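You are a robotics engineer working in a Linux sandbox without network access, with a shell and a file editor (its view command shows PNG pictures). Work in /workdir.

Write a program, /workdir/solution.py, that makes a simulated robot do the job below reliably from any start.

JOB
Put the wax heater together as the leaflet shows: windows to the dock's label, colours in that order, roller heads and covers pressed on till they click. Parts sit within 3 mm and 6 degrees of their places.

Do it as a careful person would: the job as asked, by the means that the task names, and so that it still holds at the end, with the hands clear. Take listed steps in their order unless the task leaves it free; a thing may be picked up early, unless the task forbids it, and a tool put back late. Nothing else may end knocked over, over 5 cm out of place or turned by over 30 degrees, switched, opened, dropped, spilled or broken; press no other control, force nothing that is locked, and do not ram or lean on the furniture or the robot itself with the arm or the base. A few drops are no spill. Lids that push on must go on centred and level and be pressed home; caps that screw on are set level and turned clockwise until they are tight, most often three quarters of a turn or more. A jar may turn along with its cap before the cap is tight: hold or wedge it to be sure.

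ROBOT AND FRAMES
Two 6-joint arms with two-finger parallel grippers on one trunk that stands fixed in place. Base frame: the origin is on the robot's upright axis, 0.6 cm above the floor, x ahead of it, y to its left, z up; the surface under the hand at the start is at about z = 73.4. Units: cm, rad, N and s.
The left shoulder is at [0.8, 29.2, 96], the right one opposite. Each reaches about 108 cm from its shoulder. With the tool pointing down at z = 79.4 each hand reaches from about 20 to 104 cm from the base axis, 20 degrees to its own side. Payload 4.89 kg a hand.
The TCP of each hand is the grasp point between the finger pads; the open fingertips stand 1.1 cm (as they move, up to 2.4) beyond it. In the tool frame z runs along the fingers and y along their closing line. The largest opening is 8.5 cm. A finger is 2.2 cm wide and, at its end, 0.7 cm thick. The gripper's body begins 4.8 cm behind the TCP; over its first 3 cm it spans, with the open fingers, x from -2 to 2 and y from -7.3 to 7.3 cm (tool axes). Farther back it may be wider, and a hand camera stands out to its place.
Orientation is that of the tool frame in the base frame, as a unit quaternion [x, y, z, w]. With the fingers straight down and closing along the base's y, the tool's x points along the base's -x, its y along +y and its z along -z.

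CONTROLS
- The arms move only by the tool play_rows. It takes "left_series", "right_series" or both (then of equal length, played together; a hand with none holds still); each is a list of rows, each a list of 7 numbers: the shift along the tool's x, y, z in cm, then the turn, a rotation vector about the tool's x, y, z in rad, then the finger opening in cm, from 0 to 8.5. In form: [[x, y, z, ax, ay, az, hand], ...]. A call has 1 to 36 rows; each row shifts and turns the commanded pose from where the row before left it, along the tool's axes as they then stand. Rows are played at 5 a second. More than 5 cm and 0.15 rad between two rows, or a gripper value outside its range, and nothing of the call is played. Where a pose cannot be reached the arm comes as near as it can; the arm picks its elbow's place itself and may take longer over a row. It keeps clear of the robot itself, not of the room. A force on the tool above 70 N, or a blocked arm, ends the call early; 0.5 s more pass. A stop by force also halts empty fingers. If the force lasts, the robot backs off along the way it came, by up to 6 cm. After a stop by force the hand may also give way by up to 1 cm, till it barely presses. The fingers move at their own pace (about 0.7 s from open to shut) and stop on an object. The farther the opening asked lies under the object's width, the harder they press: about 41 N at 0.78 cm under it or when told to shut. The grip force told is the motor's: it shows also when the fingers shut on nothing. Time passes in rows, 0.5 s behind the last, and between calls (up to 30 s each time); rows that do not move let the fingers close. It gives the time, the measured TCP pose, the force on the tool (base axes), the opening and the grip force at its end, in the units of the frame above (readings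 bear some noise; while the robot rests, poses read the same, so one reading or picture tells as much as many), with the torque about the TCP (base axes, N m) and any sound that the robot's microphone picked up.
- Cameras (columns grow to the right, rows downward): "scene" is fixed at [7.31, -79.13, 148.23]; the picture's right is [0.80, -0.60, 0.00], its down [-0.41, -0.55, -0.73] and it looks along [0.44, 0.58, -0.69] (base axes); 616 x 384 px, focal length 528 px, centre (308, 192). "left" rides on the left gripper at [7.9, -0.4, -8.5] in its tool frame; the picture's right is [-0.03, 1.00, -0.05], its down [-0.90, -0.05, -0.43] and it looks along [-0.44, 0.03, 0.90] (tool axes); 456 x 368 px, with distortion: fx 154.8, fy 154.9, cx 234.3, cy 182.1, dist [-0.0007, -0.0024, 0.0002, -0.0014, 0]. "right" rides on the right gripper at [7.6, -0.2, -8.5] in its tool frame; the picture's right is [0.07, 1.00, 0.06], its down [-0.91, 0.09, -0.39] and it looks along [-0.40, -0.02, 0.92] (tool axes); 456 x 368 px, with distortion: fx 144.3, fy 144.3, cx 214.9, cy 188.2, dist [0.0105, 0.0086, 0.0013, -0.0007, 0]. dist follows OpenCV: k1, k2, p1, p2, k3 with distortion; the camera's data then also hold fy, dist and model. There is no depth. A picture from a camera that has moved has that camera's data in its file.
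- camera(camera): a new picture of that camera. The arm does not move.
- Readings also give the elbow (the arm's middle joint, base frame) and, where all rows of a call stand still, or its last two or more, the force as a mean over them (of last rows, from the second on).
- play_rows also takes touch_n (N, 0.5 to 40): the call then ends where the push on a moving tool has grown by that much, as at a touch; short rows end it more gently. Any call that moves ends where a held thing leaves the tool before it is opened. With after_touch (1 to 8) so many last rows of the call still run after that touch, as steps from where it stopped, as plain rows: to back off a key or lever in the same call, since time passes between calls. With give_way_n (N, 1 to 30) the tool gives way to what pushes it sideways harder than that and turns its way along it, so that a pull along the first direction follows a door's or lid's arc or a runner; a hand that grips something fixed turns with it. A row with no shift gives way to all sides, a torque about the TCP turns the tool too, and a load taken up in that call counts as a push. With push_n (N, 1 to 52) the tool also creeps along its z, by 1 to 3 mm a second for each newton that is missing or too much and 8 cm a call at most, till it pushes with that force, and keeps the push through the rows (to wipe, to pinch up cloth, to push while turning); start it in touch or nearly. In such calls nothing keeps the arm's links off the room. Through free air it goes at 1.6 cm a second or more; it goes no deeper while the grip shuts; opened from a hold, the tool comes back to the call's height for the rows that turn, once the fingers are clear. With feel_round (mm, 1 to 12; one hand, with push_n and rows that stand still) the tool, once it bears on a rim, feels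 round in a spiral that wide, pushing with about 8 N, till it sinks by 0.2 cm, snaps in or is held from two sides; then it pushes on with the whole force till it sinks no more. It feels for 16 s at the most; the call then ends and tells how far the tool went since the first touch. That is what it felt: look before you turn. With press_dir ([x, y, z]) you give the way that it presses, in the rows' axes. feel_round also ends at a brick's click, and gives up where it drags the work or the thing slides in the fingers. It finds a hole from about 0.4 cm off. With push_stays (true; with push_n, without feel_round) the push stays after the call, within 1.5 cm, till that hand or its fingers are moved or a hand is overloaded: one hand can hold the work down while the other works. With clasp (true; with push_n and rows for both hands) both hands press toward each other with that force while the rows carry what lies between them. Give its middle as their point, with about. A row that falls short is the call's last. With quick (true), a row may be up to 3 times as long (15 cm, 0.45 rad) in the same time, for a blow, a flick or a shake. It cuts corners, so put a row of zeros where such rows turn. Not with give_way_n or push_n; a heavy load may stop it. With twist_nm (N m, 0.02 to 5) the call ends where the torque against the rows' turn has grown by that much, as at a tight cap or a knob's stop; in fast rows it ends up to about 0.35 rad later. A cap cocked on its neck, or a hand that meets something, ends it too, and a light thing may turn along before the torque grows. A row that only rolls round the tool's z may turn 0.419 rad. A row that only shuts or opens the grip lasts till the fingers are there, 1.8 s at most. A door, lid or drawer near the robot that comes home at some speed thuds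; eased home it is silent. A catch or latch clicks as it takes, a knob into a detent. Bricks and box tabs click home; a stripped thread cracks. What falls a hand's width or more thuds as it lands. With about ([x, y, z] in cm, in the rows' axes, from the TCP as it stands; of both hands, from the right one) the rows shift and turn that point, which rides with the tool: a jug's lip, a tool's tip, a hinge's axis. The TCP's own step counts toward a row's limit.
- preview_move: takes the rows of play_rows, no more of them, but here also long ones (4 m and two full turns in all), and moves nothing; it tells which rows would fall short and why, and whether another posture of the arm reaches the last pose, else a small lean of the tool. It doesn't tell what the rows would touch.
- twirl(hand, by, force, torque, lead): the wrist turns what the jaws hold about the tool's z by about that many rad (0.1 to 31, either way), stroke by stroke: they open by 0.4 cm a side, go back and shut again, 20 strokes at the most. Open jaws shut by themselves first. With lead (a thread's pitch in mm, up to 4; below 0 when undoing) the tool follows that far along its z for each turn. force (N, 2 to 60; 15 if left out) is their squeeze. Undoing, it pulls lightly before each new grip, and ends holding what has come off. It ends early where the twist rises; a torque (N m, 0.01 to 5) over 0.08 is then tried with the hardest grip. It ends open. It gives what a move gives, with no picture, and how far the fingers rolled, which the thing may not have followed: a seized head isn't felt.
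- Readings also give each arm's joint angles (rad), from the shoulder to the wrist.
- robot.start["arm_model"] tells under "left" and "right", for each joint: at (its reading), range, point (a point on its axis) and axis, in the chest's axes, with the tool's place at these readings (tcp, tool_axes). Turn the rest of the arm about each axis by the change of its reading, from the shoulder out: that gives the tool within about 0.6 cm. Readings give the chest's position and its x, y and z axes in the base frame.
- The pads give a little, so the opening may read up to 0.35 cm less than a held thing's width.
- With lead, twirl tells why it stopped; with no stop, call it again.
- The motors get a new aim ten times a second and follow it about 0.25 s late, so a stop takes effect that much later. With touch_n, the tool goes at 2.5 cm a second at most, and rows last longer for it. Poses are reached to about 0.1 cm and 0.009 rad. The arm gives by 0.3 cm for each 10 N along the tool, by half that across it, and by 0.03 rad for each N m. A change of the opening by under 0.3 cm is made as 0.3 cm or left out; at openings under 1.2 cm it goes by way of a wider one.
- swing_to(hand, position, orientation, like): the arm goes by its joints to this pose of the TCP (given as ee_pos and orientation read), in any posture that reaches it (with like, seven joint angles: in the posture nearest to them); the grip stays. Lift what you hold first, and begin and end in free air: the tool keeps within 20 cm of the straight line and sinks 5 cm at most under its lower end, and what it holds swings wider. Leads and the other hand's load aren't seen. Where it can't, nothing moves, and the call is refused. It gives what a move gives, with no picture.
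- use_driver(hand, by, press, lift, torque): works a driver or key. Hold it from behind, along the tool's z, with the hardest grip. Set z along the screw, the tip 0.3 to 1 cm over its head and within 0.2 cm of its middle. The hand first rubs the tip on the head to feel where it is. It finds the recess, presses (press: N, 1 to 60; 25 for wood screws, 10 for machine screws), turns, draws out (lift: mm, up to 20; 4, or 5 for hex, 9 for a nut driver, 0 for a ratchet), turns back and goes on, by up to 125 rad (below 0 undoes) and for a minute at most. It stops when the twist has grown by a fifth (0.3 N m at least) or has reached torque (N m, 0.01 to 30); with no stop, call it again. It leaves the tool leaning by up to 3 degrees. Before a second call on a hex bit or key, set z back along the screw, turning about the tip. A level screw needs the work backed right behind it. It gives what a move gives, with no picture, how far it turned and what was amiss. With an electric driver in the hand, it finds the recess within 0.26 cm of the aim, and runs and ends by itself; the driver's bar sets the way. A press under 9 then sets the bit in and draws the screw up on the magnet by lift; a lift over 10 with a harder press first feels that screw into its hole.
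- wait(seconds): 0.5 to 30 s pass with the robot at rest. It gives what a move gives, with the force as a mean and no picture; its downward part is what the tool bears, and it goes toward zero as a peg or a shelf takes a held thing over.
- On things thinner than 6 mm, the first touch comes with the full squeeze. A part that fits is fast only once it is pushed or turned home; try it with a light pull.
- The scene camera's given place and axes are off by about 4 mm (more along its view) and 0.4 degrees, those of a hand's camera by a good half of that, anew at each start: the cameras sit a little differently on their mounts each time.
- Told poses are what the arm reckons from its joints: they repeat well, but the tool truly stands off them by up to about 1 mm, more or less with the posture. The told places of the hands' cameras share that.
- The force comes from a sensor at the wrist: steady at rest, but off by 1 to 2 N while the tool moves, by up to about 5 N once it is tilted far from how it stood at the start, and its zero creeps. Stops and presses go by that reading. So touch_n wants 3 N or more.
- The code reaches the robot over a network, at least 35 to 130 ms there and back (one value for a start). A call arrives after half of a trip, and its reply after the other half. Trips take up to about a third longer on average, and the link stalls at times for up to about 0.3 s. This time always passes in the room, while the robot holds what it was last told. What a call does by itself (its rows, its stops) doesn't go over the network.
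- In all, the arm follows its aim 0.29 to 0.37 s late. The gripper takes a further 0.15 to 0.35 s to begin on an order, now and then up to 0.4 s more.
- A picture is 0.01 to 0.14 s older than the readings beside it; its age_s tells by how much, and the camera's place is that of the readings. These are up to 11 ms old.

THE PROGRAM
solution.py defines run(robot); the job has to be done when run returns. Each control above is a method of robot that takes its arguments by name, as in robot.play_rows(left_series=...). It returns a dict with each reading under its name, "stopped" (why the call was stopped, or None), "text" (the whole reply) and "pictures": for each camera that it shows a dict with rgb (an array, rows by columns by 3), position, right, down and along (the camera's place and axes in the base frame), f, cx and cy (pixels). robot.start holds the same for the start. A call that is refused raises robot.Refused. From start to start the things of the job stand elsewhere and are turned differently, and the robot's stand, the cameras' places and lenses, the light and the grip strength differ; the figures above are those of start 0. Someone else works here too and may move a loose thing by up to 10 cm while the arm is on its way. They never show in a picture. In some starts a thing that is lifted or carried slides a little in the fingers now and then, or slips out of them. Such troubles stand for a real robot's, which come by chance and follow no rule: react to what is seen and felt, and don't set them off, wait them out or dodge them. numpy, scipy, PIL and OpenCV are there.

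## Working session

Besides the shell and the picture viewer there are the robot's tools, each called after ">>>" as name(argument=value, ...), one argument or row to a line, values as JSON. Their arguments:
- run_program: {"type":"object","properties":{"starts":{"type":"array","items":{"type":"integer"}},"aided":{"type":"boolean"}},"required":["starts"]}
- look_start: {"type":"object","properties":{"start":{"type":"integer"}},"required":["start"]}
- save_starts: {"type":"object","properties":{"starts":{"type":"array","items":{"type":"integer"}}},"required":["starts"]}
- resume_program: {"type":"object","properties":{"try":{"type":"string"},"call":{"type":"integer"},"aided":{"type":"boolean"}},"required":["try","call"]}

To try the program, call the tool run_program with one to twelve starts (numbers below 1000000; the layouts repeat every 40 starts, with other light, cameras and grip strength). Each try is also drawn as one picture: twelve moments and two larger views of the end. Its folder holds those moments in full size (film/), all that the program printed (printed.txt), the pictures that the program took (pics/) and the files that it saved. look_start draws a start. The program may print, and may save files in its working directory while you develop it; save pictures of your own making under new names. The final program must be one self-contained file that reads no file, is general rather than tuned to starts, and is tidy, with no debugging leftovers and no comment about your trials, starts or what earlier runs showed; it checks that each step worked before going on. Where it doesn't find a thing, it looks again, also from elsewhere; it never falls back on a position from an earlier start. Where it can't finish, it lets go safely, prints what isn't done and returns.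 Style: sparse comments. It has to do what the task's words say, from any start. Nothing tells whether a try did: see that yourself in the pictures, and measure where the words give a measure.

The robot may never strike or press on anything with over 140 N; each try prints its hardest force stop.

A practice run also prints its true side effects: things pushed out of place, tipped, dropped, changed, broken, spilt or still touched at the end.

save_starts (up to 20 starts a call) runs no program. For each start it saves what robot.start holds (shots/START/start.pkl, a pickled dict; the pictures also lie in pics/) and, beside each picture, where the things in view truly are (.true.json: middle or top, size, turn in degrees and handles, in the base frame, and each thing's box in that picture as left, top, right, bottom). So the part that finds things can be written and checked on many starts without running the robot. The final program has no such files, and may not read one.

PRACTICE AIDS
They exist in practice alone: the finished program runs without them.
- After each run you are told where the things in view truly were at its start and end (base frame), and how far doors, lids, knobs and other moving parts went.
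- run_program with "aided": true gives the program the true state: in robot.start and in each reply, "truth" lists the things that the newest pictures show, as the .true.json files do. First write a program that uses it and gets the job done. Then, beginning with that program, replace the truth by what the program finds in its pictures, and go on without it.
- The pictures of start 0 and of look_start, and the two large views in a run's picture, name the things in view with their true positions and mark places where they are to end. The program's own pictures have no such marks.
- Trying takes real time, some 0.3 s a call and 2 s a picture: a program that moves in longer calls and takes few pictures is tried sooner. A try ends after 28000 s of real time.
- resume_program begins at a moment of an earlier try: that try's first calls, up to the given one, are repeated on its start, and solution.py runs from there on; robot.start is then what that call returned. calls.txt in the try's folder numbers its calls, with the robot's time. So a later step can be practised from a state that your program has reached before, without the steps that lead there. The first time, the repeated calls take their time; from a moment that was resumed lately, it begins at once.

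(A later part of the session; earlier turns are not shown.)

```bash
cd /workdir; cat src/a_geometry.py src/b_shapes.py src/g_plan.py
```

```text
"""Assemble the roll-on wax heater: heaters, cartridges, roller heads, covers.

Units are cm and rad. Poses are 4x4 matrices in the base frame; a box is the
4x4 matrix that maps the cube [-1, 1]^3 onto it. A part's x is its width, y its
thickness and z points to its top. The dock's frame lies on the board under the
dock's middle, with x along the slots and the label on the -y side.
"""
import functools
import itertools

import cv2
import numpy as np
from numpy.linalg import inv, norm
from scipy.spatial.transform import Rotation

X, Y, Z = np.eye(3)
HANDS = ('left', 'right')
CUBE = np.array(list(itertools.product((-1.0, 1.0), repeat=3)))
PAIRS = np.triu_indices(6, 1)


# ---------------------------------------------------------------- geometry

def unit(v):
    return v / np.maximum(norm(v, axis=-1, keepdims=True), 1e-9)


def dot(a, b):
    return (a * b).sum(-1)


def cross(a, b):
    return a[..., [1, 2, 0]] * b[..., [2, 0, 1]] - a[..., [2, 0, 1]] * b[..., [1, 2, 0]]


def pose_of(axes, origin):
    pose = np.eye(4)
    pose[:3, :3], pose[:3, 3] = axes, origin
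    return pose


def shift(x=0.0, y=0.0, z=0.0):
    return pose_of(np.eye(3), (x, y, z))


def turn(vector):
    return pose_of(cv2.Rodrigues(np.array(vector, float))[0], 0)


def spin(axis, degrees):
    return turn(axis * np.radians(degrees))


def turn_vector(pose):
    return Rotation.from_matrix(pose[:3, :3]).as_rotvec()


def turn_between(a, b):
    return unit(cross(a, b)) * np.arctan2(norm(cross(a, b)), a @ b)


def place(pose):
    return pose[..., :3, 3]


def tilt(tool):
    return np.arccos(np.clip(-tool[2, 2], -1, 1))


def apply(pose, points):
    return points @ pose[:3, :3].T + pose[:3, 3]


def nudged(pose, twist):
    """The pose shifted by twist[:3] and turned about its origin by twist[3:]."""
    return pose_of(turn(twist[3:])[:3, :3] @ pose[:3, :3], place(pose) + twist[:3])


def box(size, centre=(0, 0, 0)):
    return pose_of(np.diag(size) / 2, centre)


def span(xs, ys, zs):
    ends = np.array([xs, ys, zs], float)
    return box(np.ptp(ends, axis=1), ends.mean(1))


def rod(start, end, side, radius):
    run = (end - start) / 2
    return pose_of(np.column_stack([run + radius * unit(run), radius * side, radius * unit(cross(run, side))]),
                   start + run)


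def grown(boxes, margin):
    boxes = np.array(boxes, float)
    boxes[..., :3, :3] *= 1 + margin / norm(boxes[..., :3, :3], axis=-2, keepdims=True)
    return boxes


def gaps(first, second):
    """Clearance of every pair of boxes, negative where they overlap (a lower bound)."""
    a, b = np.reshape(first, (-1, 4, 4)), np.reshape(second, (-1, 4, 4))
    apart = place(a)[:, None] - place(b)
    reach = abs(a[:, :3, :3]).sum(2)[:, None] + abs(b[:, :3, :3]).sum(2)
    result = (abs(apart) - reach).max(2)
    i, j = np.nonzero(result < 4)
    if len(i):
        edges = np.concatenate([a[i, :3, :3], b[j, :3, :3]], 2)
        rows = edges.transpose(0, 2, 1)
        axes = unit(cross(rows[:, PAIRS[0]], rows[:, PAIRS[1]]) + 1e-6 * Z)
        result[i, j] = (abs(dot(axes, apart[i, j, None])) - abs(axes @ edges).sum(2)).max(1)
    return result


def hidden(eye, points, boxes):
    """Which points have one of the boxes between them and the eye."""
    result = np.zeros(points.shape[:-1], bool)
    for solid in boxes:
        back = inv(solid)
        start = apply(back, eye)
        ray = apply(back, points) - start + 1e-9
        one, two = (-1 - start) / ray, (1 - start) / ray
        enter, leave = np.minimum(one, two).max(-1), np.maximum(one, two).min(-1)
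        result |= (enter < leave) & (enter < 1) & (leave > 0)
    return result


def fingertip(opening):
    """How far the fingertips stand beyond the TCP."""
    return np.sqrt(5.75 ** 2 - (opening / 2 - 0.57) ** 2) - 3.3


def gripper_boxes(opening):
    """Pads, their backs, finger joints, links and body in the tool frame."""
    half, tip = opening / 2, fingertip(opening)
    swing = 0.58 - np.arcsin((half - 0.55) / 5.75)
    knuckle = np.array([0, 3.06 + 3.17 * np.cos(swing), 3.17 * np.sin(swing) - 8.35])
    joint = np.array([0, half + 2.57, tip - 5.1])
    link = pose_of(np.column_stack([2 * X, 2.2 * Y, (joint - knuckle) / 2]),
                   (joint + knuckle) / 2 - 1.4 * Y)
    finger = [span((-1.1, 1.1), (half, half + 0.8), (tip - 3.75, tip)),
              span((-0.8, 0.8), (half, half + 1.3), (tip - 4.5, tip - 1.0)),
              span((-1.9, 1.9), (half, half + 3.1), (tip - 5.8, tip - 3.9)), link]
    mirror = np.diag([1, -1, 1, 1])
    return np.array([side @ piece for piece in finger for side in (np.eye(4), mirror)]
                    + [span((-2, 2), (-6.8, 6.8), (-9.5, -5.8)),
                       span((-2, 2), (-3, 3), (-7, -4.8)),
                       span((-3.9, 3.9), (-4.3, 4.3), (-30, -7.3))])


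# ---------------------------------------------------------------- what things look like

def purple(view):
    logs = np.log(view.rgb)
    chroma = logs - logs[..., 1:2]
    grey = (np.ptp(logs, axis=2) < 0.3) & (view.clear > 0)
    red, _, blue = np.moveaxis(chroma - np.median(chroma[grey], 0), 2, 0)
    return (blue > 0.25) & (blue > red) & (red > 0.05)


def dock_glow(view):
    return view.rgb @ np.float32([0, -0.7, 1])


def channels(view):
    """Red, green and blue, scaled so that the board reads 1."""
    return np.moveaxis(view.rgb / view.camera.board, 2, 0)


def white(view):
    return np.maximum(channels(view).min(0), 0.7)


def yellow(view):
    r, g, b = channels(view)
    return np.minimum(r, g) - b


def pink(view):
    r, g, b = channels(view)
    return np.maximum(r - g + (np.minimum(b, 2 * r - 1.5 * b) - g) / 2, 0)


def green(view):
    r, g, b = channels(view)
    mat = view.camera.mat / view.camera.board
    return np.maximum(g * mat[2] / mat[1] - b - 2 * np.maximum(r - g, 0), 0)


def sheen(view):
    """Clear plastic is lighter and bluer than both the board and the mat."""
    r, g, b = channels(view)
    mr, mg, mb = view.camera.mat / view.camera.board
    return np.minimum(3 * b - 2 * g + (g - r) * (1 - 3 * mb + 2 * mg) / max(mg - mr, 0.1), 2.2)


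def bluish(view):
    r, g, b = (cv2.GaussianBlur(channel, (0, 0), 1.0) for channel in channels(view))
    mr, mg, mb = view.camera.mat / view.camera.board
    tint = b - g + (g - r) * (mg - mb) / max(mg - mr, 0.1)
    return np.minimum(0.7 + 10 * tint, 1.5 * (view.map(sheen) - 0.9))


def warmth(view):
    r, g, b = channels(view)
    mr, mg, mb = view.camera.mat / view.camera.board
    return 5 * g - 4 * b + (g - r) * (1 - 5 * mg + 4 * mb) / max(mg - mr, 0.1)


class Shape:
    """Boxes, each with the radii of its edges and a tone, cut into short pieces of edge.

    `feature` turns a view into an image in which the thing is bright. Upright
    faces show `side` of a top face's tone; a hole is a flat box with a low tone.
    """

    def __init__(self, feature, contrast, side, solids):
        self.feature, self.contrast, self.side = feature, contrast, side
        self.middles = np.array([place(solid) for solid, _, _ in solids])
        self.halves = np.array([np.diag(solid)[:3] + (0.01 if tone < 0.5 else 0) for solid, _, tone in solids])
        self.tones = np.array([tone for _, _, tone in solids])
        pieces = {}
        for (solid, radii, _), k, one, two in itertools.product(solids, range(3), (-1, 1), (-1, 1)):
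            run, a, b = (solid[:3, (k + i) % 3] for i in range(3))
            length = 2 * norm(run) - 0.3
            count = int(np.ceil(length / 1.7))
            for i in range(count):
                point = place(solid) + one * a + two * b + unit(run) * length * ((i + 0.5) / count - 0.5)
                pieces[tuple(point)] = (point, unit(run) * length / count, unit(one * a) + unit(two * b), radii[k])
        self.corner, self.along, self.outward, self.radius = map(np.array, zip(*pieces.values()))

    def shade(self, eye, up, points):
        """How bright the shape is along the rays to these points, all in its own frame."""
        ray = (points - eye + 1e-9)[:, None]
        enter = (self.middles - eye - np.sign(ray) * self.halves) / ray
        leave = (self.middles - eye + np.sign(ray) * self.halves) / ray
        depth = np.where(enter.max(2) < leave.min(2), enter.max(2), np.inf)
        each, solid = np.arange(len(points)), depth.argmin(1)
        face = enter[each, solid].argmax(1)
        light = np.maximum(-np.sign(ray[each, 0, face]) * up[face], 0)
        return np.isfinite(depth.min(1)) * self.tones[solid] * (self.side + (1 - self.side) * light)

    def edges(self, eye, up):
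        """The pieces that show from the eye: point, run, way to the bright side, weight."""
        sight = unit(eye - self.corner)
        across = unit(cross(self.along, sight))
        rise = self.shade(eye, up, self.corner + 0.12 * across) - self.shade(eye, up, self.corner - 0.12 * across)
        outline = (sight * self.outward).min(1, keepdims=True) < 0
        bulge = np.where(outline, across * np.sign(dot(across, self.outward))[:, None], unit(self.outward))
        points = self.corner + self.radius[:, None] * (bulge - self.outward)
        use = (abs(rise) > 0.1) & ((sight * self.outward).max(1) > 0)
        return points[use], self.along[use], (across * np.sign(rise)[:, None])[use], np.minimum(abs(rise[use]) / 0.6, 1)


TABLE = -1.2
SLOTS = (-7.6, 0.0, 7.6)
SHARP = (0, 0, 0)
DOCK = Shape(dock_glow, 12, 0.4, [(box((23.6, 7.6, 3.6), (0, 0, 1.8)), (0.1, 0.1, 0.6), 1)]
             + [(box((5.8, 3.6, 0), (x, 0, 3.6)), SHARP, 0.4) for x in SLOTS])


class Kind:
    """A kind of part.

    `glow` is a feature with the values between which it starts to look like one.
    Seated, its middle is `home` above the board; its foot enters the seat at `mouth`.
    """

    def __init__(self, name, size, shape, glow, step, home, mouth, body=None):
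        self.name, self.size, self.box, self.shape, self.glow = name, np.array(size), box(size), shape, glow
        self.step, self.home, self.mouth = step, home, mouth
        self.body = self.box if body is None else body


def cartridge(colour, contrast):
    body, neck = box((4.7, 2.3, 10.4), (0, 0, -0.4)), box((4, 1.55, 0.8), (0, 0, 5.2))
    shape = Shape(colour, contrast, 0.45, [(body, (0, 0, 0.25), 1), (neck, SHARP, 1)])
    return Kind(colour.__name__ + ' cartridge', (4.7, 2.3, 11.2), shape, (colour, contrast / 2, 3 * contrast),
                step=1, home=9.25, mouth=11.85, body=body)


HEATER = Kind('heater', (5.6, 3.4, 10.6),
              Shape(white, 0.25, 0.35, [(box((5.6, 3.4, 10.6)), (0, 0, 0.3), 1),
                                        (box((4.9, 2.7, 0), (0, 0, 5.3)), SHARP, 0),
                                        (box((1.5, 0, 5.5), (0, -1.7, 1.4)), SHARP, -0.5),
                                        (box((0.45, 0, 5.3), (-1.5, -1.7, 1.35)), SHARP, -0.5),
                                        (box((0.45, 0, 5.3), (1.5, -1.7, 1.35)), SHARP, -0.5)]),
              (white, 1.2, 2.6), step=0, home=6.55, mouth=3.6)
HEAD = Kind('roller head', (4.7, 2.3, 2.9),
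            Shape(white, 0.3, 0.15, [(box((4.7, 2.3, 1.8), (0, 0, -0.55)), (0, 0, 0.1), 1),
                                     (box((4.5, 1.5, 1.8), (0, 0, 0.55)), (0.7, 0, 0), 0.6),
                                     (box((4.1, 1.7, 0), (0, 0, -1.45)), SHARP, -1)]),
            (white, 1.4, 2.6), step=2, home=15.45, mouth=14.85)
COVER = Kind('cover', (5.6, 3.4, 5.6), Shape(sheen, 0.25, 0.15, [(box((5.6, 3.4, 5.6)), (0.1, 0.1, 0.1), 1)]),
             (bluish, 0, 1), step=3, home=14.65, mouth=16.9)
CARTRIDGES = [cartridge(yellow, 0.2), cartridge(pink, 0.15), cartridge(green, 0.1)]

BOARD = span((-30, 30), (-21, 12), (-3, 0))
TABLE_TOP = span((-53, 120), (-24.8, 60), (-20, TABLE))
DOCK_BODY = box((23.6, 7.6, 3.6), (0, 0, 1.8))
STOPS = ([box((4.6, 9.6, 0.9), (x, 0, 0.45)) for x in (-9.1, 9.1)] + [box((25.6, 4.6, 0.9), (0, 0, 0.45))])
HOLDERS = [box(size, (24.5 + x, y + row, 1.1)) for row in (2, -7, -16) for size, x, y in (
    ((6.3, 0.6, 2.2), 0, -1.65), ((6.3, 0.6, 2.2), 0, 1.65), ((0.6, 3.9, 2.2), -2.85, 0), ((0.6, 3.9, 2.2), 2.85, 0))]
FIXTURES = np.array([TABLE_TOP, BOARD, DOCK_BODY, *STOPS, *HOLDERS])
SCREENS = np.array([DOCK_BODY] + [box((6.3, 3.9, 2.2), (24.5, row, 1.1)) for row in (2, -7, -16)])


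# ---------------------------------------------------------------- planning

class Grasp:
    """The tool's pose in a part's frame: closing along one of its axes, leaning about that axis."""

    def __init__(self, kind, axis, degrees, flip, height, depth):
        closing = np.eye(3)[axis]
        z = spin(closing, degrees)[:3, :3] @ -(Y if axis == 2 else Z)
        self.axis, self.width = axis, float(kind.size[axis])
        tip = height * Z + depth * z
        axes = np.column_stack([cross(flip * closing, z), flip * closing, z])
        self.pose = pose_of(axes, tip - fingertip(self.width) * z)
        pad = tip + grid((-1, 1.1), (-3.65, 0), 0, 0.2)[..., [0, 2, 1]].reshape(-1, 3) @ axes.T
        touching = pad[(abs(pad - place(kind.body)) < np.diag(kind.body)[:3] - 0.1).all(1)]
        self.area = 0.04 * len(touching)
        self.centre = touching.sum(0) / max(len(touching), 1)
        self.cost = 3 / min(self.area + 0.01, 4.5) + 0.6 * norm(self.centre[:2]) + (0.3, 0, 1.5)[axis]


@functools.cache
def grasps(kind):
    heights = {HEAD: (-0.2, 0.05), COVER: (0, 0.8, 1.5), HEATER: (-3.6, 0, 3.7)}.get(kind, (-4, 0, 3.8, 4.05))
    options = itertools.product(range(3), np.arange(0, 360, 7.5), (-1, 1), heights, (1.1, 0.7, 0.3, -0.1, -0.5))
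    found = (Grasp(kind, *option) for option in options if kind.size[option[0]] < 7)
    return [grasp for grasp in found if grasp.area > 1.8]


class Part:
    def __init__(self, kind, pose):
        self.kind, self.pose, self.slot = kind, pose, None

    @property
    def box(self):
        return self.pose @ (self.kind.box if self.slot is None else self.kind.body)


class Transfer:
    """How one arm takes a part from its pose to a goal."""

    def __init__(self, cost, arm, grasp, goal, before, after):
        self.cost, self.arm, self.grasp, self.goal = cost, arm, grasp, goal
        self.before, self.after = before, after


def approach(arm, tool, width, obstacles, slacks, rise):
    """Cost and opening for coming straight down to a grasp, or None. Table and board come first."""
    stretch = max(arm.stretch(tool), arm.stretch(shift(z=rise) @ tool))
    if not np.isfinite(stretch) or arm.clearance(tool, width, obstacles) < 0.28:
        return None
    options = []
    for slack in slacks:
        if arm.clearance(tool, width + slack, obstacles[:2]) > 0.28:
            room = min(arm.clearance(tool, width + slack, obstacles[2:]), slack / 2)
            options.append((room, width + slack))
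    room, opening = max(options, default=(0, 0))
    for height in (1.5, 3.5, 6, 9, 13):
        if room < 0.25:
            return None
        if np.isfinite(arm.stretch(shift(z=height) @ tool)):
            room = min(room, arm.clearance(shift(z=height) @ tool, opening, obstacles[2:]))
    return (0.4 / room + 0.1 * max(stretch - 74, 0), opening) if room >= 0.25 else None


def transfers(arms, kind, pose, goals, obstacles, rise, limit=np.inf, enough=0.0):
    """Yields ways to bring a part to one of the goals, cheapest first."""
    rough = []
    for grasp in grasps(kind):
        picking = -pose[2, :3] @ grasp.pose[:3, 2]
        for goal in goals if picking > 0.42 else ():
            placing = -goal[2, :3] @ grasp.pose[:3, 2]
            if placing > 0.2 and min(pose[2, :3] @ grasp.centre, goal[2, :3] @ grasp.centre) > -0.3:
                leaning = np.arccos(min(picking, 1)) ** 2 + np.arccos(min(placing, 1)) ** 3
                rough.append((grasp.cost + leaning, len(rough), grasp, goal))
    ready, picks = [], {}
    for cost, _, grasp, goal in sorted(rough):
        while ready and ready[0].cost < cost + 1.5 + enough:
            yield ready.pop(0)
        if cost > limit:
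            break
        for arm in arms:
            if (arm, grasp) not in picks:
                clear = gaps(grasp.pose @ arm.gripper(grasp.width)[6:], kind.box).min() > 0.3
                picks[arm, grasp] = clear and approach(arm, pose @ grasp.pose, grasp.width, obstacles,
                                                       (2.0, 1.4, 0.9), 9)
            pick = picks[arm, grasp]
            put = pick and approach(arm, goal @ grasp.pose, grasp.width, obstacles, (1.4, 0.7), rise)
            if put:
                rolling = abs(arm.roll(pose @ grasp.pose) - arm.roll(goal @ grasp.pose))
                ready.append(Transfer(cost + pick[0] + put[0] + 0.05 * rolling, arm, grasp, goal, pick[1], put[1]))
                ready.sort(key=lambda transfer: transfer.cost)
    yield from ready


class Bench:
    """What is known of the things on the table."""

    def __init__(self, arms, dock, leaflet):
        self.arms, self.dock, self.parts = arms, dock, []
        towel, other_job = span((-53, -22), (16, 40), (TABLE, 7)), span((64, 120), (-25, 60), (TABLE, 27))
        self.fixed = [*dock @ FIXTURES, leaflet, dock @ towel, dock @ other_job, *TRUNK]

    def loose(self, kind=None):
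        return [part for part in self.parts if part.slot is None and kind in (None, part.kind)]

    def others(self, part=None):
        return [other.box for other in self.parts if other is not part]

    def obstacles(self, part=None):
        return np.array([*self.fixed, *self.others(part)])

    def seats(self, kind, slot):
        seat = self.dock @ shift(SLOTS[slot], 0, kind.home)
        return [seat] if kind is HEATER else [seat, seat @ spin(Z, 180)]

    def later(self, part):
        """The obstacles there will be when the part's turn has come."""
        stacks = [self.dock @ span((x - 2.8, x + 2.8), (-1.7, 1.7), (0, part.kind.mouth + 0.6)) for x in SLOTS]
        staying = [other.box for other in self.loose() if other is not part and other.kind.step >= part.kind.step]
        return np.array([*self.fixed, *stacks, *staying])

    def to_seat(self, part, slot, pose=None, **options):
        kind = part.kind
        rise = kind.mouth + 2 - (kind.home - kind.size[2] / 2)
        return transfers(self.arms, kind, part.pose if pose is None else pose, self.seats(kind, slot),
                         self.obstacles(part), rise, **options)

    def free_spots(self, part):
        """Level places with the most room around them, as x and y in the dock's frame."""
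        things = inv(self.dock) @ self.obstacles(part)[2:]
        near, spots = place(inv(self.dock) @ part.pose)[:2], []
        for x, y in itertools.product([-42, -38, *range(-24, 19, 3), 38, 42, 46], np.arange(-16, 7, 2.0)):
            room = gaps(box((1, 1, 20), (x, y, 9)), things).min()
            if room > 4.5:
                spots.append((0.04 * np.hypot(x, 2 * (y + 14)) + 0.03 * norm(near - (x, y)) - 0.5 * min(room, 9), x, y))
        chosen = []
        for _, x, y in sorted(spots):
            if all(np.hypot(x - u, y - v) > 9 for u, v in chosen):
                chosen.append((x, y))
        return chosen[:6]

    def to_free_spot(self, part, slot):
        """Yields ways to set a part down where it can well be taken to its seat."""
        kind, obstacles = part.kind, self.obstacles(part)
        lying = [spin(X, 90 * (1 if part.pose[2, 1] > 0 else -1))]
        rests = [np.eye(4)] + lying if kind.size[2] > 7 else lying + [np.eye(4)]
        spots = self.free_spots(part)
        for limit, rest, some in itertools.product((3.8, np.inf, None), rests, (spots[:2], spots[2:])):
            height = abs(rest[2, :3]) @ kind.size / 2
            goals = [self.dock @ shift(x, y, ground(x, y) + height) @ spin(Z, degrees) @ rest
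                     for x, y in some for degrees in (0, 40, -40, 90, -90, 180)]
            goals = [goal for goal in goals if gaps(goal @ kind.box, obstacles[2:]).min() > 1.5]
            if limit:
                goals = [goal for goal in goals if next(self.to_seat(part, slot, goal, limit=limit, enough=9), None)]
            yield from transfers(self.arms, kind, part.pose, goals, obstacles, 6, enough=0.5)

    def can_take(self, part):
        return any(transfers(self.arms, part.kind, part.pose, [part.pose], self.obstacles(part), 6, enough=9))

    def gets_shut_in(self, part):
        """Whether the stacks on the dock will leave too little room to take this part."""
        obstacles = self.later(part)
        if gaps(part.box, self.dock @ DOCK_BODY).min() > 8:
            return False
        for grasp in sorted(grasps(part.kind), key=lambda grasp: grasp.cost):
            tool = part.pose @ grasp.pose
            if grasp.axis < 2 and grasp.area > 2.5 and tilt(tool) < 0.8:
                for arm in self.arms:
                    way = approach(arm, tool, grasp.width, obstacles, (1.4,), 9)
                    if way and way[0] < 0.9:
                        return False
        return True
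```

```bash
cd /workdir; cat src/c_views.py src/d_edges.py src/e_search.py; cat dev/wrap.py dev/lib.py dev/build.py
```

```text
# ---------------------------------------------------------------- pictures

def sample(image, pixels):
    """The image at an array of pixel positions."""
    flat = pixels.reshape(-1, 2).astype(np.float32)
    padded = np.resize(flat, (len(flat) // 512 + 1, 512, 2))
    values = cv2.remap(image, padded, None, cv2.INTER_LINEAR, borderMode=cv2.BORDER_REPLICATE)
    return values.reshape(-1, *image.shape[2:])[:len(flat)].reshape(pixels.shape[:-1] + image.shape[2:])


def grid(xs, ys, z, step):
    x, y = np.meshgrid(np.arange(*xs, step), np.arange(*ys, step))
    return np.dstack([x, y, np.full_like(x, z)]).astype(np.float32)


class Camera:
    """A hand camera: its lens, the error of its mount and how it renders board and mat."""
    FIELD = 2.4

    def __init__(self, picture):
        self.focal = np.array([picture['f'], picture.get('fy', picture['f'])])
        self.centre = np.array([picture['cx'], picture['cy']]) - 0.5
        self.dist = np.array(picture.get('dist', np.zeros(5)), float)
        self.mount = np.zeros(6)
        self.board = self.mat = None

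    def project(self, points):
        depth = np.maximum(points[..., 2], 0.1)
        x, y = np.clip(points[..., 0] / depth, -4, 4), np.clip(points[..., 1] / depth, -4, 4)
        k1, k2, p1, p2, k3 = self.dist
        r = np.minimum(x * x + y * y, self.FIELD)
        radial = 1 + r * (k1 + r * (k2 + r * k3))
        bent = [x * radial + 2 * p1 * x * y + p2 * (r + 2 * x * x),
                y * radial + 2 * p2 * x * y + p1 * (r + 2 * y * y)]
        return np.stack(bent, -1) * self.focal + self.centre

    def clear_of(self, boxes, shape):
        """Mask of the pixels that look past boxes given in the camera's frame."""
        pixels = grid((1.5, shape[1]), (1.5, shape[0]), 0, 4)[..., :2]
        flat = ((pixels - self.centre) / self.focal).reshape(-1, 1, 2)
        rays = cv2.undistortPoints(flat, np.eye(3), self.dist).reshape(pixels.shape)
        far = 30 * np.dstack([rays, np.ones(rays.shape[:2])])
        clear = ~hidden(np.zeros(3), far, boxes) & (dot(rays, rays) < self.FIELD)
        mask = cv2.resize(clear.astype(np.float32), shape[::-1])
        return np.pad(mask[3:-3, 3:-3] > 0.5, 3).astype(np.uint8)


class View:
    def __init__(self, camera, picture, tool, opening):
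        self.camera, self.tool, self.raw = camera, tool, np.asarray(picture['rgb'], np.uint8)
        axes = np.column_stack([picture[key] for key in ('right', 'down', 'along')])
        self.told = pose_of(axes, picture['position'])
        gripper = inv(self.pose) @ tool @ grown(gripper_boxes(opening), 0.2)
        self.clear = camera.clear_of(gripper, self.raw.shape[:2])
        self.maps = {}

    @property
    def pose(self):
        return self.told @ nudged(np.eye(4), self.camera.mount)

    @property
    def eye(self):
        return apply(self.told, self.camera.mount[:3])

    @property
    def rgb(self):
        return cv2.GaussianBlur(self.raw.astype(np.float32), (0, 0), 0.6) + 1

    def project(self, points):
        return self.camera.project(apply(inv(self.pose), points))

    def sees(self, points, boxes=()):
        return (sample(self.clear, self.project(points)) > 0) & ~hidden(self.eye, points, boxes)

    def map(self, feature):
        if feature not in self.maps:
            self.maps[feature] = feature(self).astype(np.float32)
        return self.maps[feature]

    def values(self, image, points, boxes=()):
        """The image where these points appear; NaN where they are out of sight."""
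        pixels = self.project(points)
        values = sample(image, pixels)
        values[(sample(self.clear, pixels) == 0) | hidden(self.eye, points, boxes)] = np.nan
        return values


# ---------------------------------------------------------------- fitting shapes to edges

def edge_matches(shape, pose, view, boxes, reach):
    """Look for the shape's edges within `reach` cm of where the pose puts them.

    Gives, for each piece of edge in sight: its point, the pixels it moves across
    itself for each cm, how far off it was found, how clearly, and its weight.
    """
    point, along, across, weight = shape.edges(apply(inv(pose), view.eye), pose[2, :3])
    seen = view.sees(apply(pose, point), boxes)
    point, along, across = apply(pose, point[seen]), along[seen] @ pose[:3, :3].T, across[seen] @ pose[:3, :3].T
    line = view.project(point[:, None] + np.linspace(-0.4, 0.4, 7)[:, None] * along[:, None])
    slope = (view.project(point[:, None] + 0.01 * np.eye(3)) - line[:, 3:4]) / 0.01
    run = line[:, -1] - line[:, 0]
    normal = unit(run[:, ::-1] * (1, -1))
    normal *= np.sign(dot(dot(slope, normal[:, None]), across))[:, None]
    slope = dot(slope, normal[:, None])
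    width = np.clip(reach * norm(slope, axis=1), 1.0, 12)
    most = np.ceil(width.max(initial=1)) + 2
    steps = np.arange(-most, most + 0.1, 0.5)
    strip = line[:, None] + steps[:, None, None] * normal[:, None, None]
    profile = sample(view.map(shape.feature), strip).mean(2)
    rise = np.maximum(profile[:, 4:] - profile[:, :-4], 0) / shape.contrast
    left, peak, right = rise[:, :-2], rise[:, 1:-1], rise[:, 2:]
    offset = steps[3:-3] + np.clip(0.25 * (right - left) / (2 * peak - left - right + 1e-6), -0.5, 0.5)
    strength = np.tanh(peak) * (peak >= left) * (peak > right)
    best = np.arange(len(point)), (strength * np.exp(-(offset / width[:, None]) ** 2)).argmax(1)
    return point, slope, offset[best], strength[best], weight[seen] * np.minimum(norm(run, axis=1) / 6, 1)


def solve(rows, offsets, weights, spread, prior, scale):
    """Robust least squares with a Gaussian prior of this spread around `prior`."""
    step = np.zeros(len(spread))
    stiff = 0.25 / np.square(spread)
    for _ in range(4):
        weight = weights / (1 + ((offsets - rows @ step) / scale) ** 2) ** 2
        step = np.linalg.solve((rows.T * weight) @ rows + np.diag(stiff),
                               rows.T @ (weight * offsets) + stiff * prior)
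    return step


def twist_rows(points, slopes, centre):
    return np.hstack([slopes, cross(points - centre, slopes)])


def calibrate(dock, views):
    """Fit the dock's pose and the mounts of the cameras together; gives the pose."""
    cameras = list(dict.fromkeys(view.camera for view in views))
    spread = [2, 2, 2, 1e-5, 1e-5, 0.1] + [0.07, 0.07, 0.15, 0.002, 0.002, 0.002] * len(cameras)
    for reach in (1.0, 1.0, 0.6, 0.4, 0.25, 0.2, 0.15):
        found = []
        for view in views:
            points, slopes, offsets, strength, weight = edge_matches(DOCK, dock, view, (), reach)
            rows = np.zeros((len(points), len(spread)))
            rows[:, :6] = twist_rows(points, slopes, place(dock))
            at = 6 + 6 * cameras.index(view.camera)
            rows[:, at:at + 6] = -twist_rows(points, slopes, view.eye) @ np.kron(np.eye(2), view.told[:3, :3])
            found.append((rows, offsets, strength * weight))
        prior = np.concatenate([np.zeros(6)] + [-camera.mount for camera in cameras])
        step = solve(*map(np.concatenate, zip(*found)), spread, prior, 6 * reach)
        dock = nudged(dock, step[:6])
        for camera, change in zip(cameras, step[6:].reshape(-1, 6)):
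            camera.mount += change
    return dock


def matches(shape, pose, views, boxes, reach):
    found = [edge_matches(shape, pose, view, boxes, reach) for view in views]
    return [np.concatenate(column) for column in zip(*found)]


def refine(shape, pose, views, boxes, freedom, reaches):
    """Move the pose onto the edges; the rows of `freedom` are the twists it may make."""
    moved = np.zeros(len(freedom))
    for reach in reaches:
        points, slopes, offsets, strength, weight = matches(shape, pose, views, boxes, reach)
        rows = twist_rows(points, slopes, place(pose)) @ freedom.T
        scale = np.maximum(reach * norm(slopes, axis=1), 0.8)
        step = solve(rows, offsets, strength * weight, np.ones(len(freedom)), -moved, scale)
        moved += step
        pose = nudged(pose, step @ freedom)
    return pose


def support(shape, pose, views, boxes):
    """What share of the shape's edges the pictures show, and how many more than by chance."""
    _, slopes, offsets, strength, weight = matches(shape, pose, views, boxes, 0.2)
    slack = 0.5 + 0.08 * norm(slopes, axis=1)
    shown = (strength * weight * np.exp(-(offsets / slack) ** 2)).sum()
    return shown / (weight.sum() + 3), shown - 0.25 * weight.sum()


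# ---------------------------------------------------------------- searching

def rectangles(image, size, step, count, band, ring=0.75):
    """The best places for a bright rectangle: (score, row, column, degrees) of each."""
    half = np.ceil((norm(size) / 2 + 2 * ring) / step) * step
    cells = grid((-half, half + step / 2), (-half, half + step / 2), 0, step)
    angles = np.arange(0, 90 if size[0] == size[1] else 180, 5 if max(size) > 8 else 10)
    scores = []
    for angle in angles:
        beyond = (abs(apply(spin(Z, -angle), cells)[..., :2]) - np.array(size) / 2).max(2)
        inside = np.clip(0.5 - beyond / step, 0, 1)
        around = np.clip(0.5 - (beyond - ring) / step, 0, 1) - inside
        inside -= np.clip(0.5 - (beyond + band) / step, 0, 1)
        scores.append(cv2.filter2D(image, -1, inside / inside.sum() - around / around.sum()))
    best = np.max(scores, 0)
    peaks = np.argwhere((best == cv2.dilate(best, np.ones((9, 9)))) & (best > 0.04))
    return sorted(((best[r, c], r, c, angles[np.argmax([s[r, c] for s in scores])]) for r, c in peaks),
                  reverse=True)[:count]


def spot_dock(views):
    """Rough pose of the dock, label toward the robot, or None."""
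    found = []
    for top in np.arange(76.5, 81.6, 1.0):
        plane = grid((20, 110), (-45, 45), top, 0.5)
        layers = np.array([view.values(view.map(purple), plane) for view in views])
        image = np.nansum(layers, 0) / (np.isfinite(layers).sum(0) + 0.2)
        found += [(score, angle, *plane[r, c])
                  for score, r, c, angle in rectangles(image, (23.6, 7.6), 0.5, 1, 5.0, 2.5)]
    if not found or max(found)[0] < 0.35:
        return None
    _, angle, x, y, top = max(found)
    return shift(x, y, top - 3.6) @ spin(Z, angle - 180)


def learn_colours(dock, views):
    """Note how each camera renders the board and the mat."""
    board = apply(dock, grid((-28, 28), (-20, 10), 0, 1.0))
    mat = apply(dock, np.vstack([grid(xs, (-20, 15), TABLE, 1.0) for xs in ((-48, -33), (33, 48))]))
    for camera in {view.camera for view in views}:
        camera.board, camera.mat = (
            np.nanmedian(np.vstack([view.values(view.rgb, points[norm(points - view.eye, axis=2) < 50])
                                    for view in views if view.camera is camera]), 0)
            for points in (board, mat))


FLAT = np.diag([1, 1, 0, 0, 0, 0.3])[[0, 1, 5]]
FREE = np.diag([1, 1, 0.3, 0.05, 0.05, 0.3])
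RESTS = (np.eye(4), spin(X, 90), spin(Y, 90))
FLIPS = (np.eye(4), spin(X, 180), spin(Y, 180), spin(Z, 180))


def nearest_views(views, pose, count=8):
    seeing = [view for view in views if view.sees(place(pose)[None])[0]]
    return sorted(seeing, key=lambda view: norm(view.eye - place(pose)))[:count]


def boxes_near(boxes, pose, radius):
    return [solid for solid in boxes if norm(place(solid) - place(pose)) < radius + norm(solid[:3, :3])]


def focus(glow, dock, views, plane):
    """The views laid over each other on a level plane, where only things at its height are sharp."""
    feature, low, high = glow
    points = apply(dock.astype(np.float32), plane)
    total, weights = 0, 0.05
    for view in views:
        layer = np.clip((view.values(view.map(feature), points) - low) / (high - low), 0, 1)
        weight = np.minimum(30 / norm(points - view.eye, axis=2), 1) ** 4 * np.isfinite(layer)
        total, weights = total + weight * np.nan_to_num(layer), weights + weight
    return total / weights


def leaflet_box(dock, views):
    """The space that the leaflet takes up behind the board, found by its white foot."""
    plane = grid((-40, 50), (12, 36), TABLE + 0.3, 0.5)
    feet = [(r, c, (angle + 90) % 180 - 90) for score, r, c, angle
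            in rectangles(focus((white, 1.2, 2.0), dock, views, plane), (42, 3), 0.5, 3, 1.5, 1.5)
            if score > 0.15 and abs(angle - 90) > 60]
    foot, width = shift(5, 15), 70
    if feet:
        r, c, angle = feet[0]
        foot, width = shift(*plane[r, c, :2]) @ spin(Z, angle), 48
    return dock @ foot @ pose_of([[width / 2, 0, 0], [0, 10, 6], [0, 0, 14.5]], (0, 13, 13.3))


def guesses(kind, dock, views, boxes, area, count):
    """Resting poses at which the top face looks like this kind from all sides."""
    found = []
    for rest, level in itertools.product(RESTS, (0, TABLE)):
        size = (abs(rest[:3, :3]) @ kind.size).round(2)
        plane = grid(*area, level + size[2] - 0.05, 0.25)
        image = focus(kind.glow, dock, views, plane)
        for score, r, c, angle in rectangles(image, size[:2], 0.25, 4 * count, 0.4 if kind is HEATER else 1.0):
            x, y, _ = plane[r, c]
            off_board = max(abs(x) - 30, abs(y + 4.5) - 16.5)
            pose = dock @ shift(x, y, level + size[2] / 2) @ spin(Z, angle) @ rest
            if (off_board > 0 if level else off_board < 3) and gaps(pose @ kind.box, boxes).min() > -0.8:
                found.append((score, pose))
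    return sorted(found, key=lambda guess: -guess[0])[:count]


def ground(x, y):
    return 0.0 if abs(x) < 30 and -21 < y < 12 else TABLE


class Fit:
    """A part fitted to the pictures: resting flat, or leaning where there is something to lean on."""
    REACHES = (0.7, 0.5, 0.3, 0.2)

    def __init__(self, kind, pose, dock, views, others):
        self.kind, self.views = kind, views
        self.boxes = boxes_near([*dock @ SCREENS, *others], pose, 15)
        props = [*dock @ FIXTURES, *others]
        axis = abs(pose[2, :3]).argmax()
        flat = nudged(pose, np.r_[0, 0, 0, turn_between(pose[:3, axis] * np.sign(pose[2, axis]), Z)])
        flat[2, 3] = dock[2, 3] + ground(*place(inv(dock) @ flat)[:2]) + kind.size[axis] / 2
        self.pose = refine(kind.shape, flat, views, self.boxes, FLAT, self.REACHES)
        self.share, self.evidence = support(kind.shape, self.pose, views, self.boxes)
        room = np.sort(gaps(self.pose @ kind.box, props)[0])
        levels = {ground(x, y) for x, y, _ in apply(inv(dock) @ self.pose @ box((1.6, 1.6, 1.6)), CUBE)}
        if self.share > 0.15 and (room[1] < 0.5 or len(levels) > 1):
            leaning = refine(kind.shape, pose, views, self.boxes, FREE, (0.7, 0.5, *self.REACHES[1:]))
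            share, evidence = support(kind.shape, leaning, views, self.boxes)
            rests = abs(gaps(leaning @ kind.box, props).min()) < 0.3
            if rests and evidence > self.evidence * (0.9 if room[0] < -0.25 else 1.2):
                self.pose, self.share, self.evidence = leaning, share, evidence


def search(kind, dock, views, others, area, count):
    """The best fits, up to `count`, for parts of a kind in an area of the dock's frame."""
    solid = [*dock @ FIXTURES[2:], *others]
    fits = []
    for _, pose in guesses(kind, dock, views, solid, area, 4 + 3 * count):
        near = nearest_views(views, pose)
        for flip in FLIPS[:1 if kind is COVER else 4 if kind is HEATER else 2] if near else ():
            fits.append(Fit(kind, pose @ flip, dock, near, others))
    found = []
    for fit in sorted(fits, key=lambda fit: -fit.evidence):
        if gaps(fit.pose @ kind.box, solid).min() > -0.5:
            found.append(fit)
            solid.append(fit.pose @ kind.box)
    return sorted(found, key=lambda fit: -fit.share)[:count]


def openness(pose, views, boxes):
    """How much a cover's -z end looks open: its floor shows light there, a wall dark and blue."""
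    points = apply(pose, grid((-1.8, 2), (-0.9, 1), -2.8, 0.45))
    total, weights = 0, 0
    for view in views:
        facing = unit(view.eye - points.mean((0, 1))) @ -pose[:3, 2]
        values = view.values(view.map(warmth), points, boxes)
        if facing > 0.2 and np.isfinite(values).mean() > 0.4:
            total, weights = total + facing * np.nanmedian(values), weights + facing
    return total / weights if weights else np.nan


def examine(kind, pose, dock, views, others):
    """Fit a part and tell which way round it is; gives the fit and how clear that is."""
    fit = Fit(kind, pose, dock, views, others)
    if kind is COVER:
        poses = [fit.pose @ spin(Y, 90 * quarter) for quarter in range(4)]
        scores = np.nan_to_num([openness(option, views, fit.boxes) for option in poses], nan=0.8)
        fit.pose = poses[scores.argmax()]
        return fit, np.diff(np.sort(scores))[-1]
    flips = FLIPS[1:] if kind is HEATER else FLIPS[1:2]
    fits = sorted([fit] + [Fit(kind, fit.pose @ flip, dock, views, others) for flip in flips],
                  key=lambda option: -option.evidence)
    return fits[0], 1 - fits[1].evidence / max(fits[0].evidence, 1)


import pickle, time, traceback
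np.set_printoptions(precision=2, suppress=True, linewidth=170)
LOG = []; OUT = []; T0 = time.time()
TN = {'heater': 'cartridge heater', 'roller head': 'roller head', 'cover': 'dust cover', **{k.name: k.name.replace(' ', ' wax ') for k in CARTRIDGES}}
class Spy:
    def __init__(s, r): s.r = r; s.start = s.last = r.start; s.Refused = r.Refused; s.n = 0
    def play_rows(s, **k):
        s.n += 1; s.last = s.r.play_rows(**k)
        LOG.append(dict(tag='rows', n=s.n, args=k, state={a: b for a, b in s.last.items() if a not in ('pictures', 'truth')}))
        h = [l for l in s.last['text'].splitlines() if 'heard' in l and 'snap' not in l]
        if h: note('HEARD', h)
        return s.last
    def camera(s, camera):
        s.n += 1; r = s.r.camera(camera=camera)
        LOG.append(dict(tag='pic', n=s.n, cam=camera, pic=r['pictures'][camera], truth=r.get('truth') or [], state={a: b for a, b in s.last.items() if a not in ('pictures', 'truth', 'text', 'arm_model')}))
        return r
    def __getattr__(s, a): s.n += 1; return getattr(s.r, a)
def true_near(name, pose):
    T = [t for t in [l for l in LOG if l['tag'] == 'pic'][-1]['truth'] if t['name'] == TN[name]]
    return min(T, key=lambda t: norm(place(pose) - t['centre'])) if T else None
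def aid(part):
    t = true_near(part.kind.name, part.pose)
    if t and part.kind is COVER and AID:
        z = (spin(Z, t['yaw']) @ spin(X, t['tilt']))[:3, 2]
        q = max(range(4), key=lambda q: (part.pose @ spin(Y, 90 * q))[:3, 2] @ z)
        if q: note('AIDED', q); part.pose = part.pose @ spin(Y, 90 * q)
def note(tag, *a, **k):
    LOG.append(dict(tag=tag, n=SPY.n, a=[x if isinstance(x, (str, int, float, list, np.ndarray)) else str(x) for x in a], **k)); e = ''
    if 'pose' in k:
        t = true_near(a[0], k['pose']); P = k['pose']
        if t: e = f" | true-est {np.array(t['centre']) - place(P)} yaw {(t['yaw'] - np.degrees(np.arctan2(P[1, 0], P[0, 0])) + 90) % 180 - 90:.1f} tilt {t['tilt']}/{np.degrees(np.arccos(np.clip(P[2, 2], -1, 1))):.0f}"
    OUT.append(f"{SPY.n} {tag} {' '.join(map(str, a))}{e}".replace('np.float64', '')); open('notes.txt', 'w').write('\n'.join(OUT) + '\n')
real_run = run
def run(robot):
    global SPY
    SPY = Spy(robot)
    try: real_run(SPY)
    except Exception: note('CRASH', traceback.format_exc()); print(traceback.format_exc()[-600:])
    pickle.dump(LOG, open('log.pkl', 'wb'))
    print('clock', SPY.last['clock'], 'real', round(time.time() - T0), 'cpu', round(time.process_time()), *[o[:70] for o in OUT if o.split()[1].isupper()][:6], sep=' ')
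import glob,sys,time,warnings
sys.path.insert(0,'/workdir/dev')
for f in sorted(glob.glob('/workdir/src/*.py')): exec(compile(open(f).read(),f,'exec'))
from data import *
from mont import mont
np.set_printoptions(precision=2,suppress=True,linewidth=170)
def tool_of(st,h): return pose_of(Rotation.from_quat(st[h+'_orientation']).as_matrix(),st[h+'_ee_pos'])
def views_of(L):
    C={};V=[]
    for l in L:
        h=l['cam']
        if h=='scene':continue
        if h not in C:C[h]=Camera(l['pic'])
        V.append(View(C[h],l['pic'],tool_of(l['state'],h),l['state'][h+'_opening']));V[-1].tag=l['tag']
    return V
TR=pickle.load(open('/workdir/data/truth40.pkl','rb'))
def true_dock(i):
    d=[t for t in TR[i] if t['name']=='heater dock'][0];return shift(*d['centre'])@spin(Z,d['yaw'])@shift(z=-1.8)
def diff(A,B):
    E=inv(A)@B;return np.r_[place(E),np.degrees(turn_vector(E))]
CAL=pickle.load(open('/workdir/data/cal40.pkl','rb'))
def load(i):
    V=views_of(log(i))
    for c,m in zip(dict.fromkeys(v.camera for v in V),CAL[i][1]): c.mount=m.copy()
    learn_colours(CAL[i][0],V);return V,CAL[i][0]
def true_pose(t):
    P=shift(*t['centre'])@spin(Z,t['yaw'])@spin(X,t['tilt'])
    return P
warnings.simplefilter('ignore')
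NAMES={HEATER:'cartridge heater',HEAD:'roller head',COVER:'dust cover',**{k:k.name.replace(' ',' wax ') for k in CARTRIDGES}}
def pmap(f,a):
    import multiprocessing as mp
    cv2.setNumThreads(0)
    with mp.get_context('fork').Pool(2) as p: return p.map(f,a,1)
KIND={k.name:k for k in NAMES}
def crop(v,k,pose,size=220,label='',lines=True,gain=1.3,extra=None):
    c=v.project(apply(pose@k.box,CUBE));m=(c.min(0)+c.max(0))/2;r=max(np.ptp(c,axis=0))/2*1.25+4;s=size/2/r
    im=cv2.warpAffine((v.raw[...,::-1]*gain).clip(0,255).astype('u1'),np.array([[s,0,size/2-s*m[0]],[0,s,size/2-s*m[1]]]),(size,size),flags=cv2.INTER_CUBIC)
    for P,col in((extra,(0,255,0)),(pose,(0,0,255))):
      if lines and P is not None:
        p,a,_,w=k.shape.edges(apply(inv(P),v.eye),P[2,:3])
        for e,f in zip(v.project(apply(P,p-.25*a)),v.project(apply(P,p+.25*a))): cv2.line(im,*[tuple((16*((q-m)*s+size/2)).astype(int).tolist()) for q in(e,f)],col,1,cv2.LINE_AA,4)
    cv2.putText(im,str(label),(2,12),0,.42,(0,255,255));return im
import glob,sys
s=''.join(open(f).read() for f in sorted(glob.glob('/workdir/src/*.py')))
if 'final' in sys.argv: s=''.join(l for l in s.splitlines(True) if not l.rstrip().endswith('# DEV'))
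else: s+=open('/workdir/dev/wrap.py').read()+f"AID = {'aid' in sys.argv}\n"
open('/workdir/solution.py','w').write(s);compile(s,'solution.py','exec');print(len(s.splitlines()),'lines')
```

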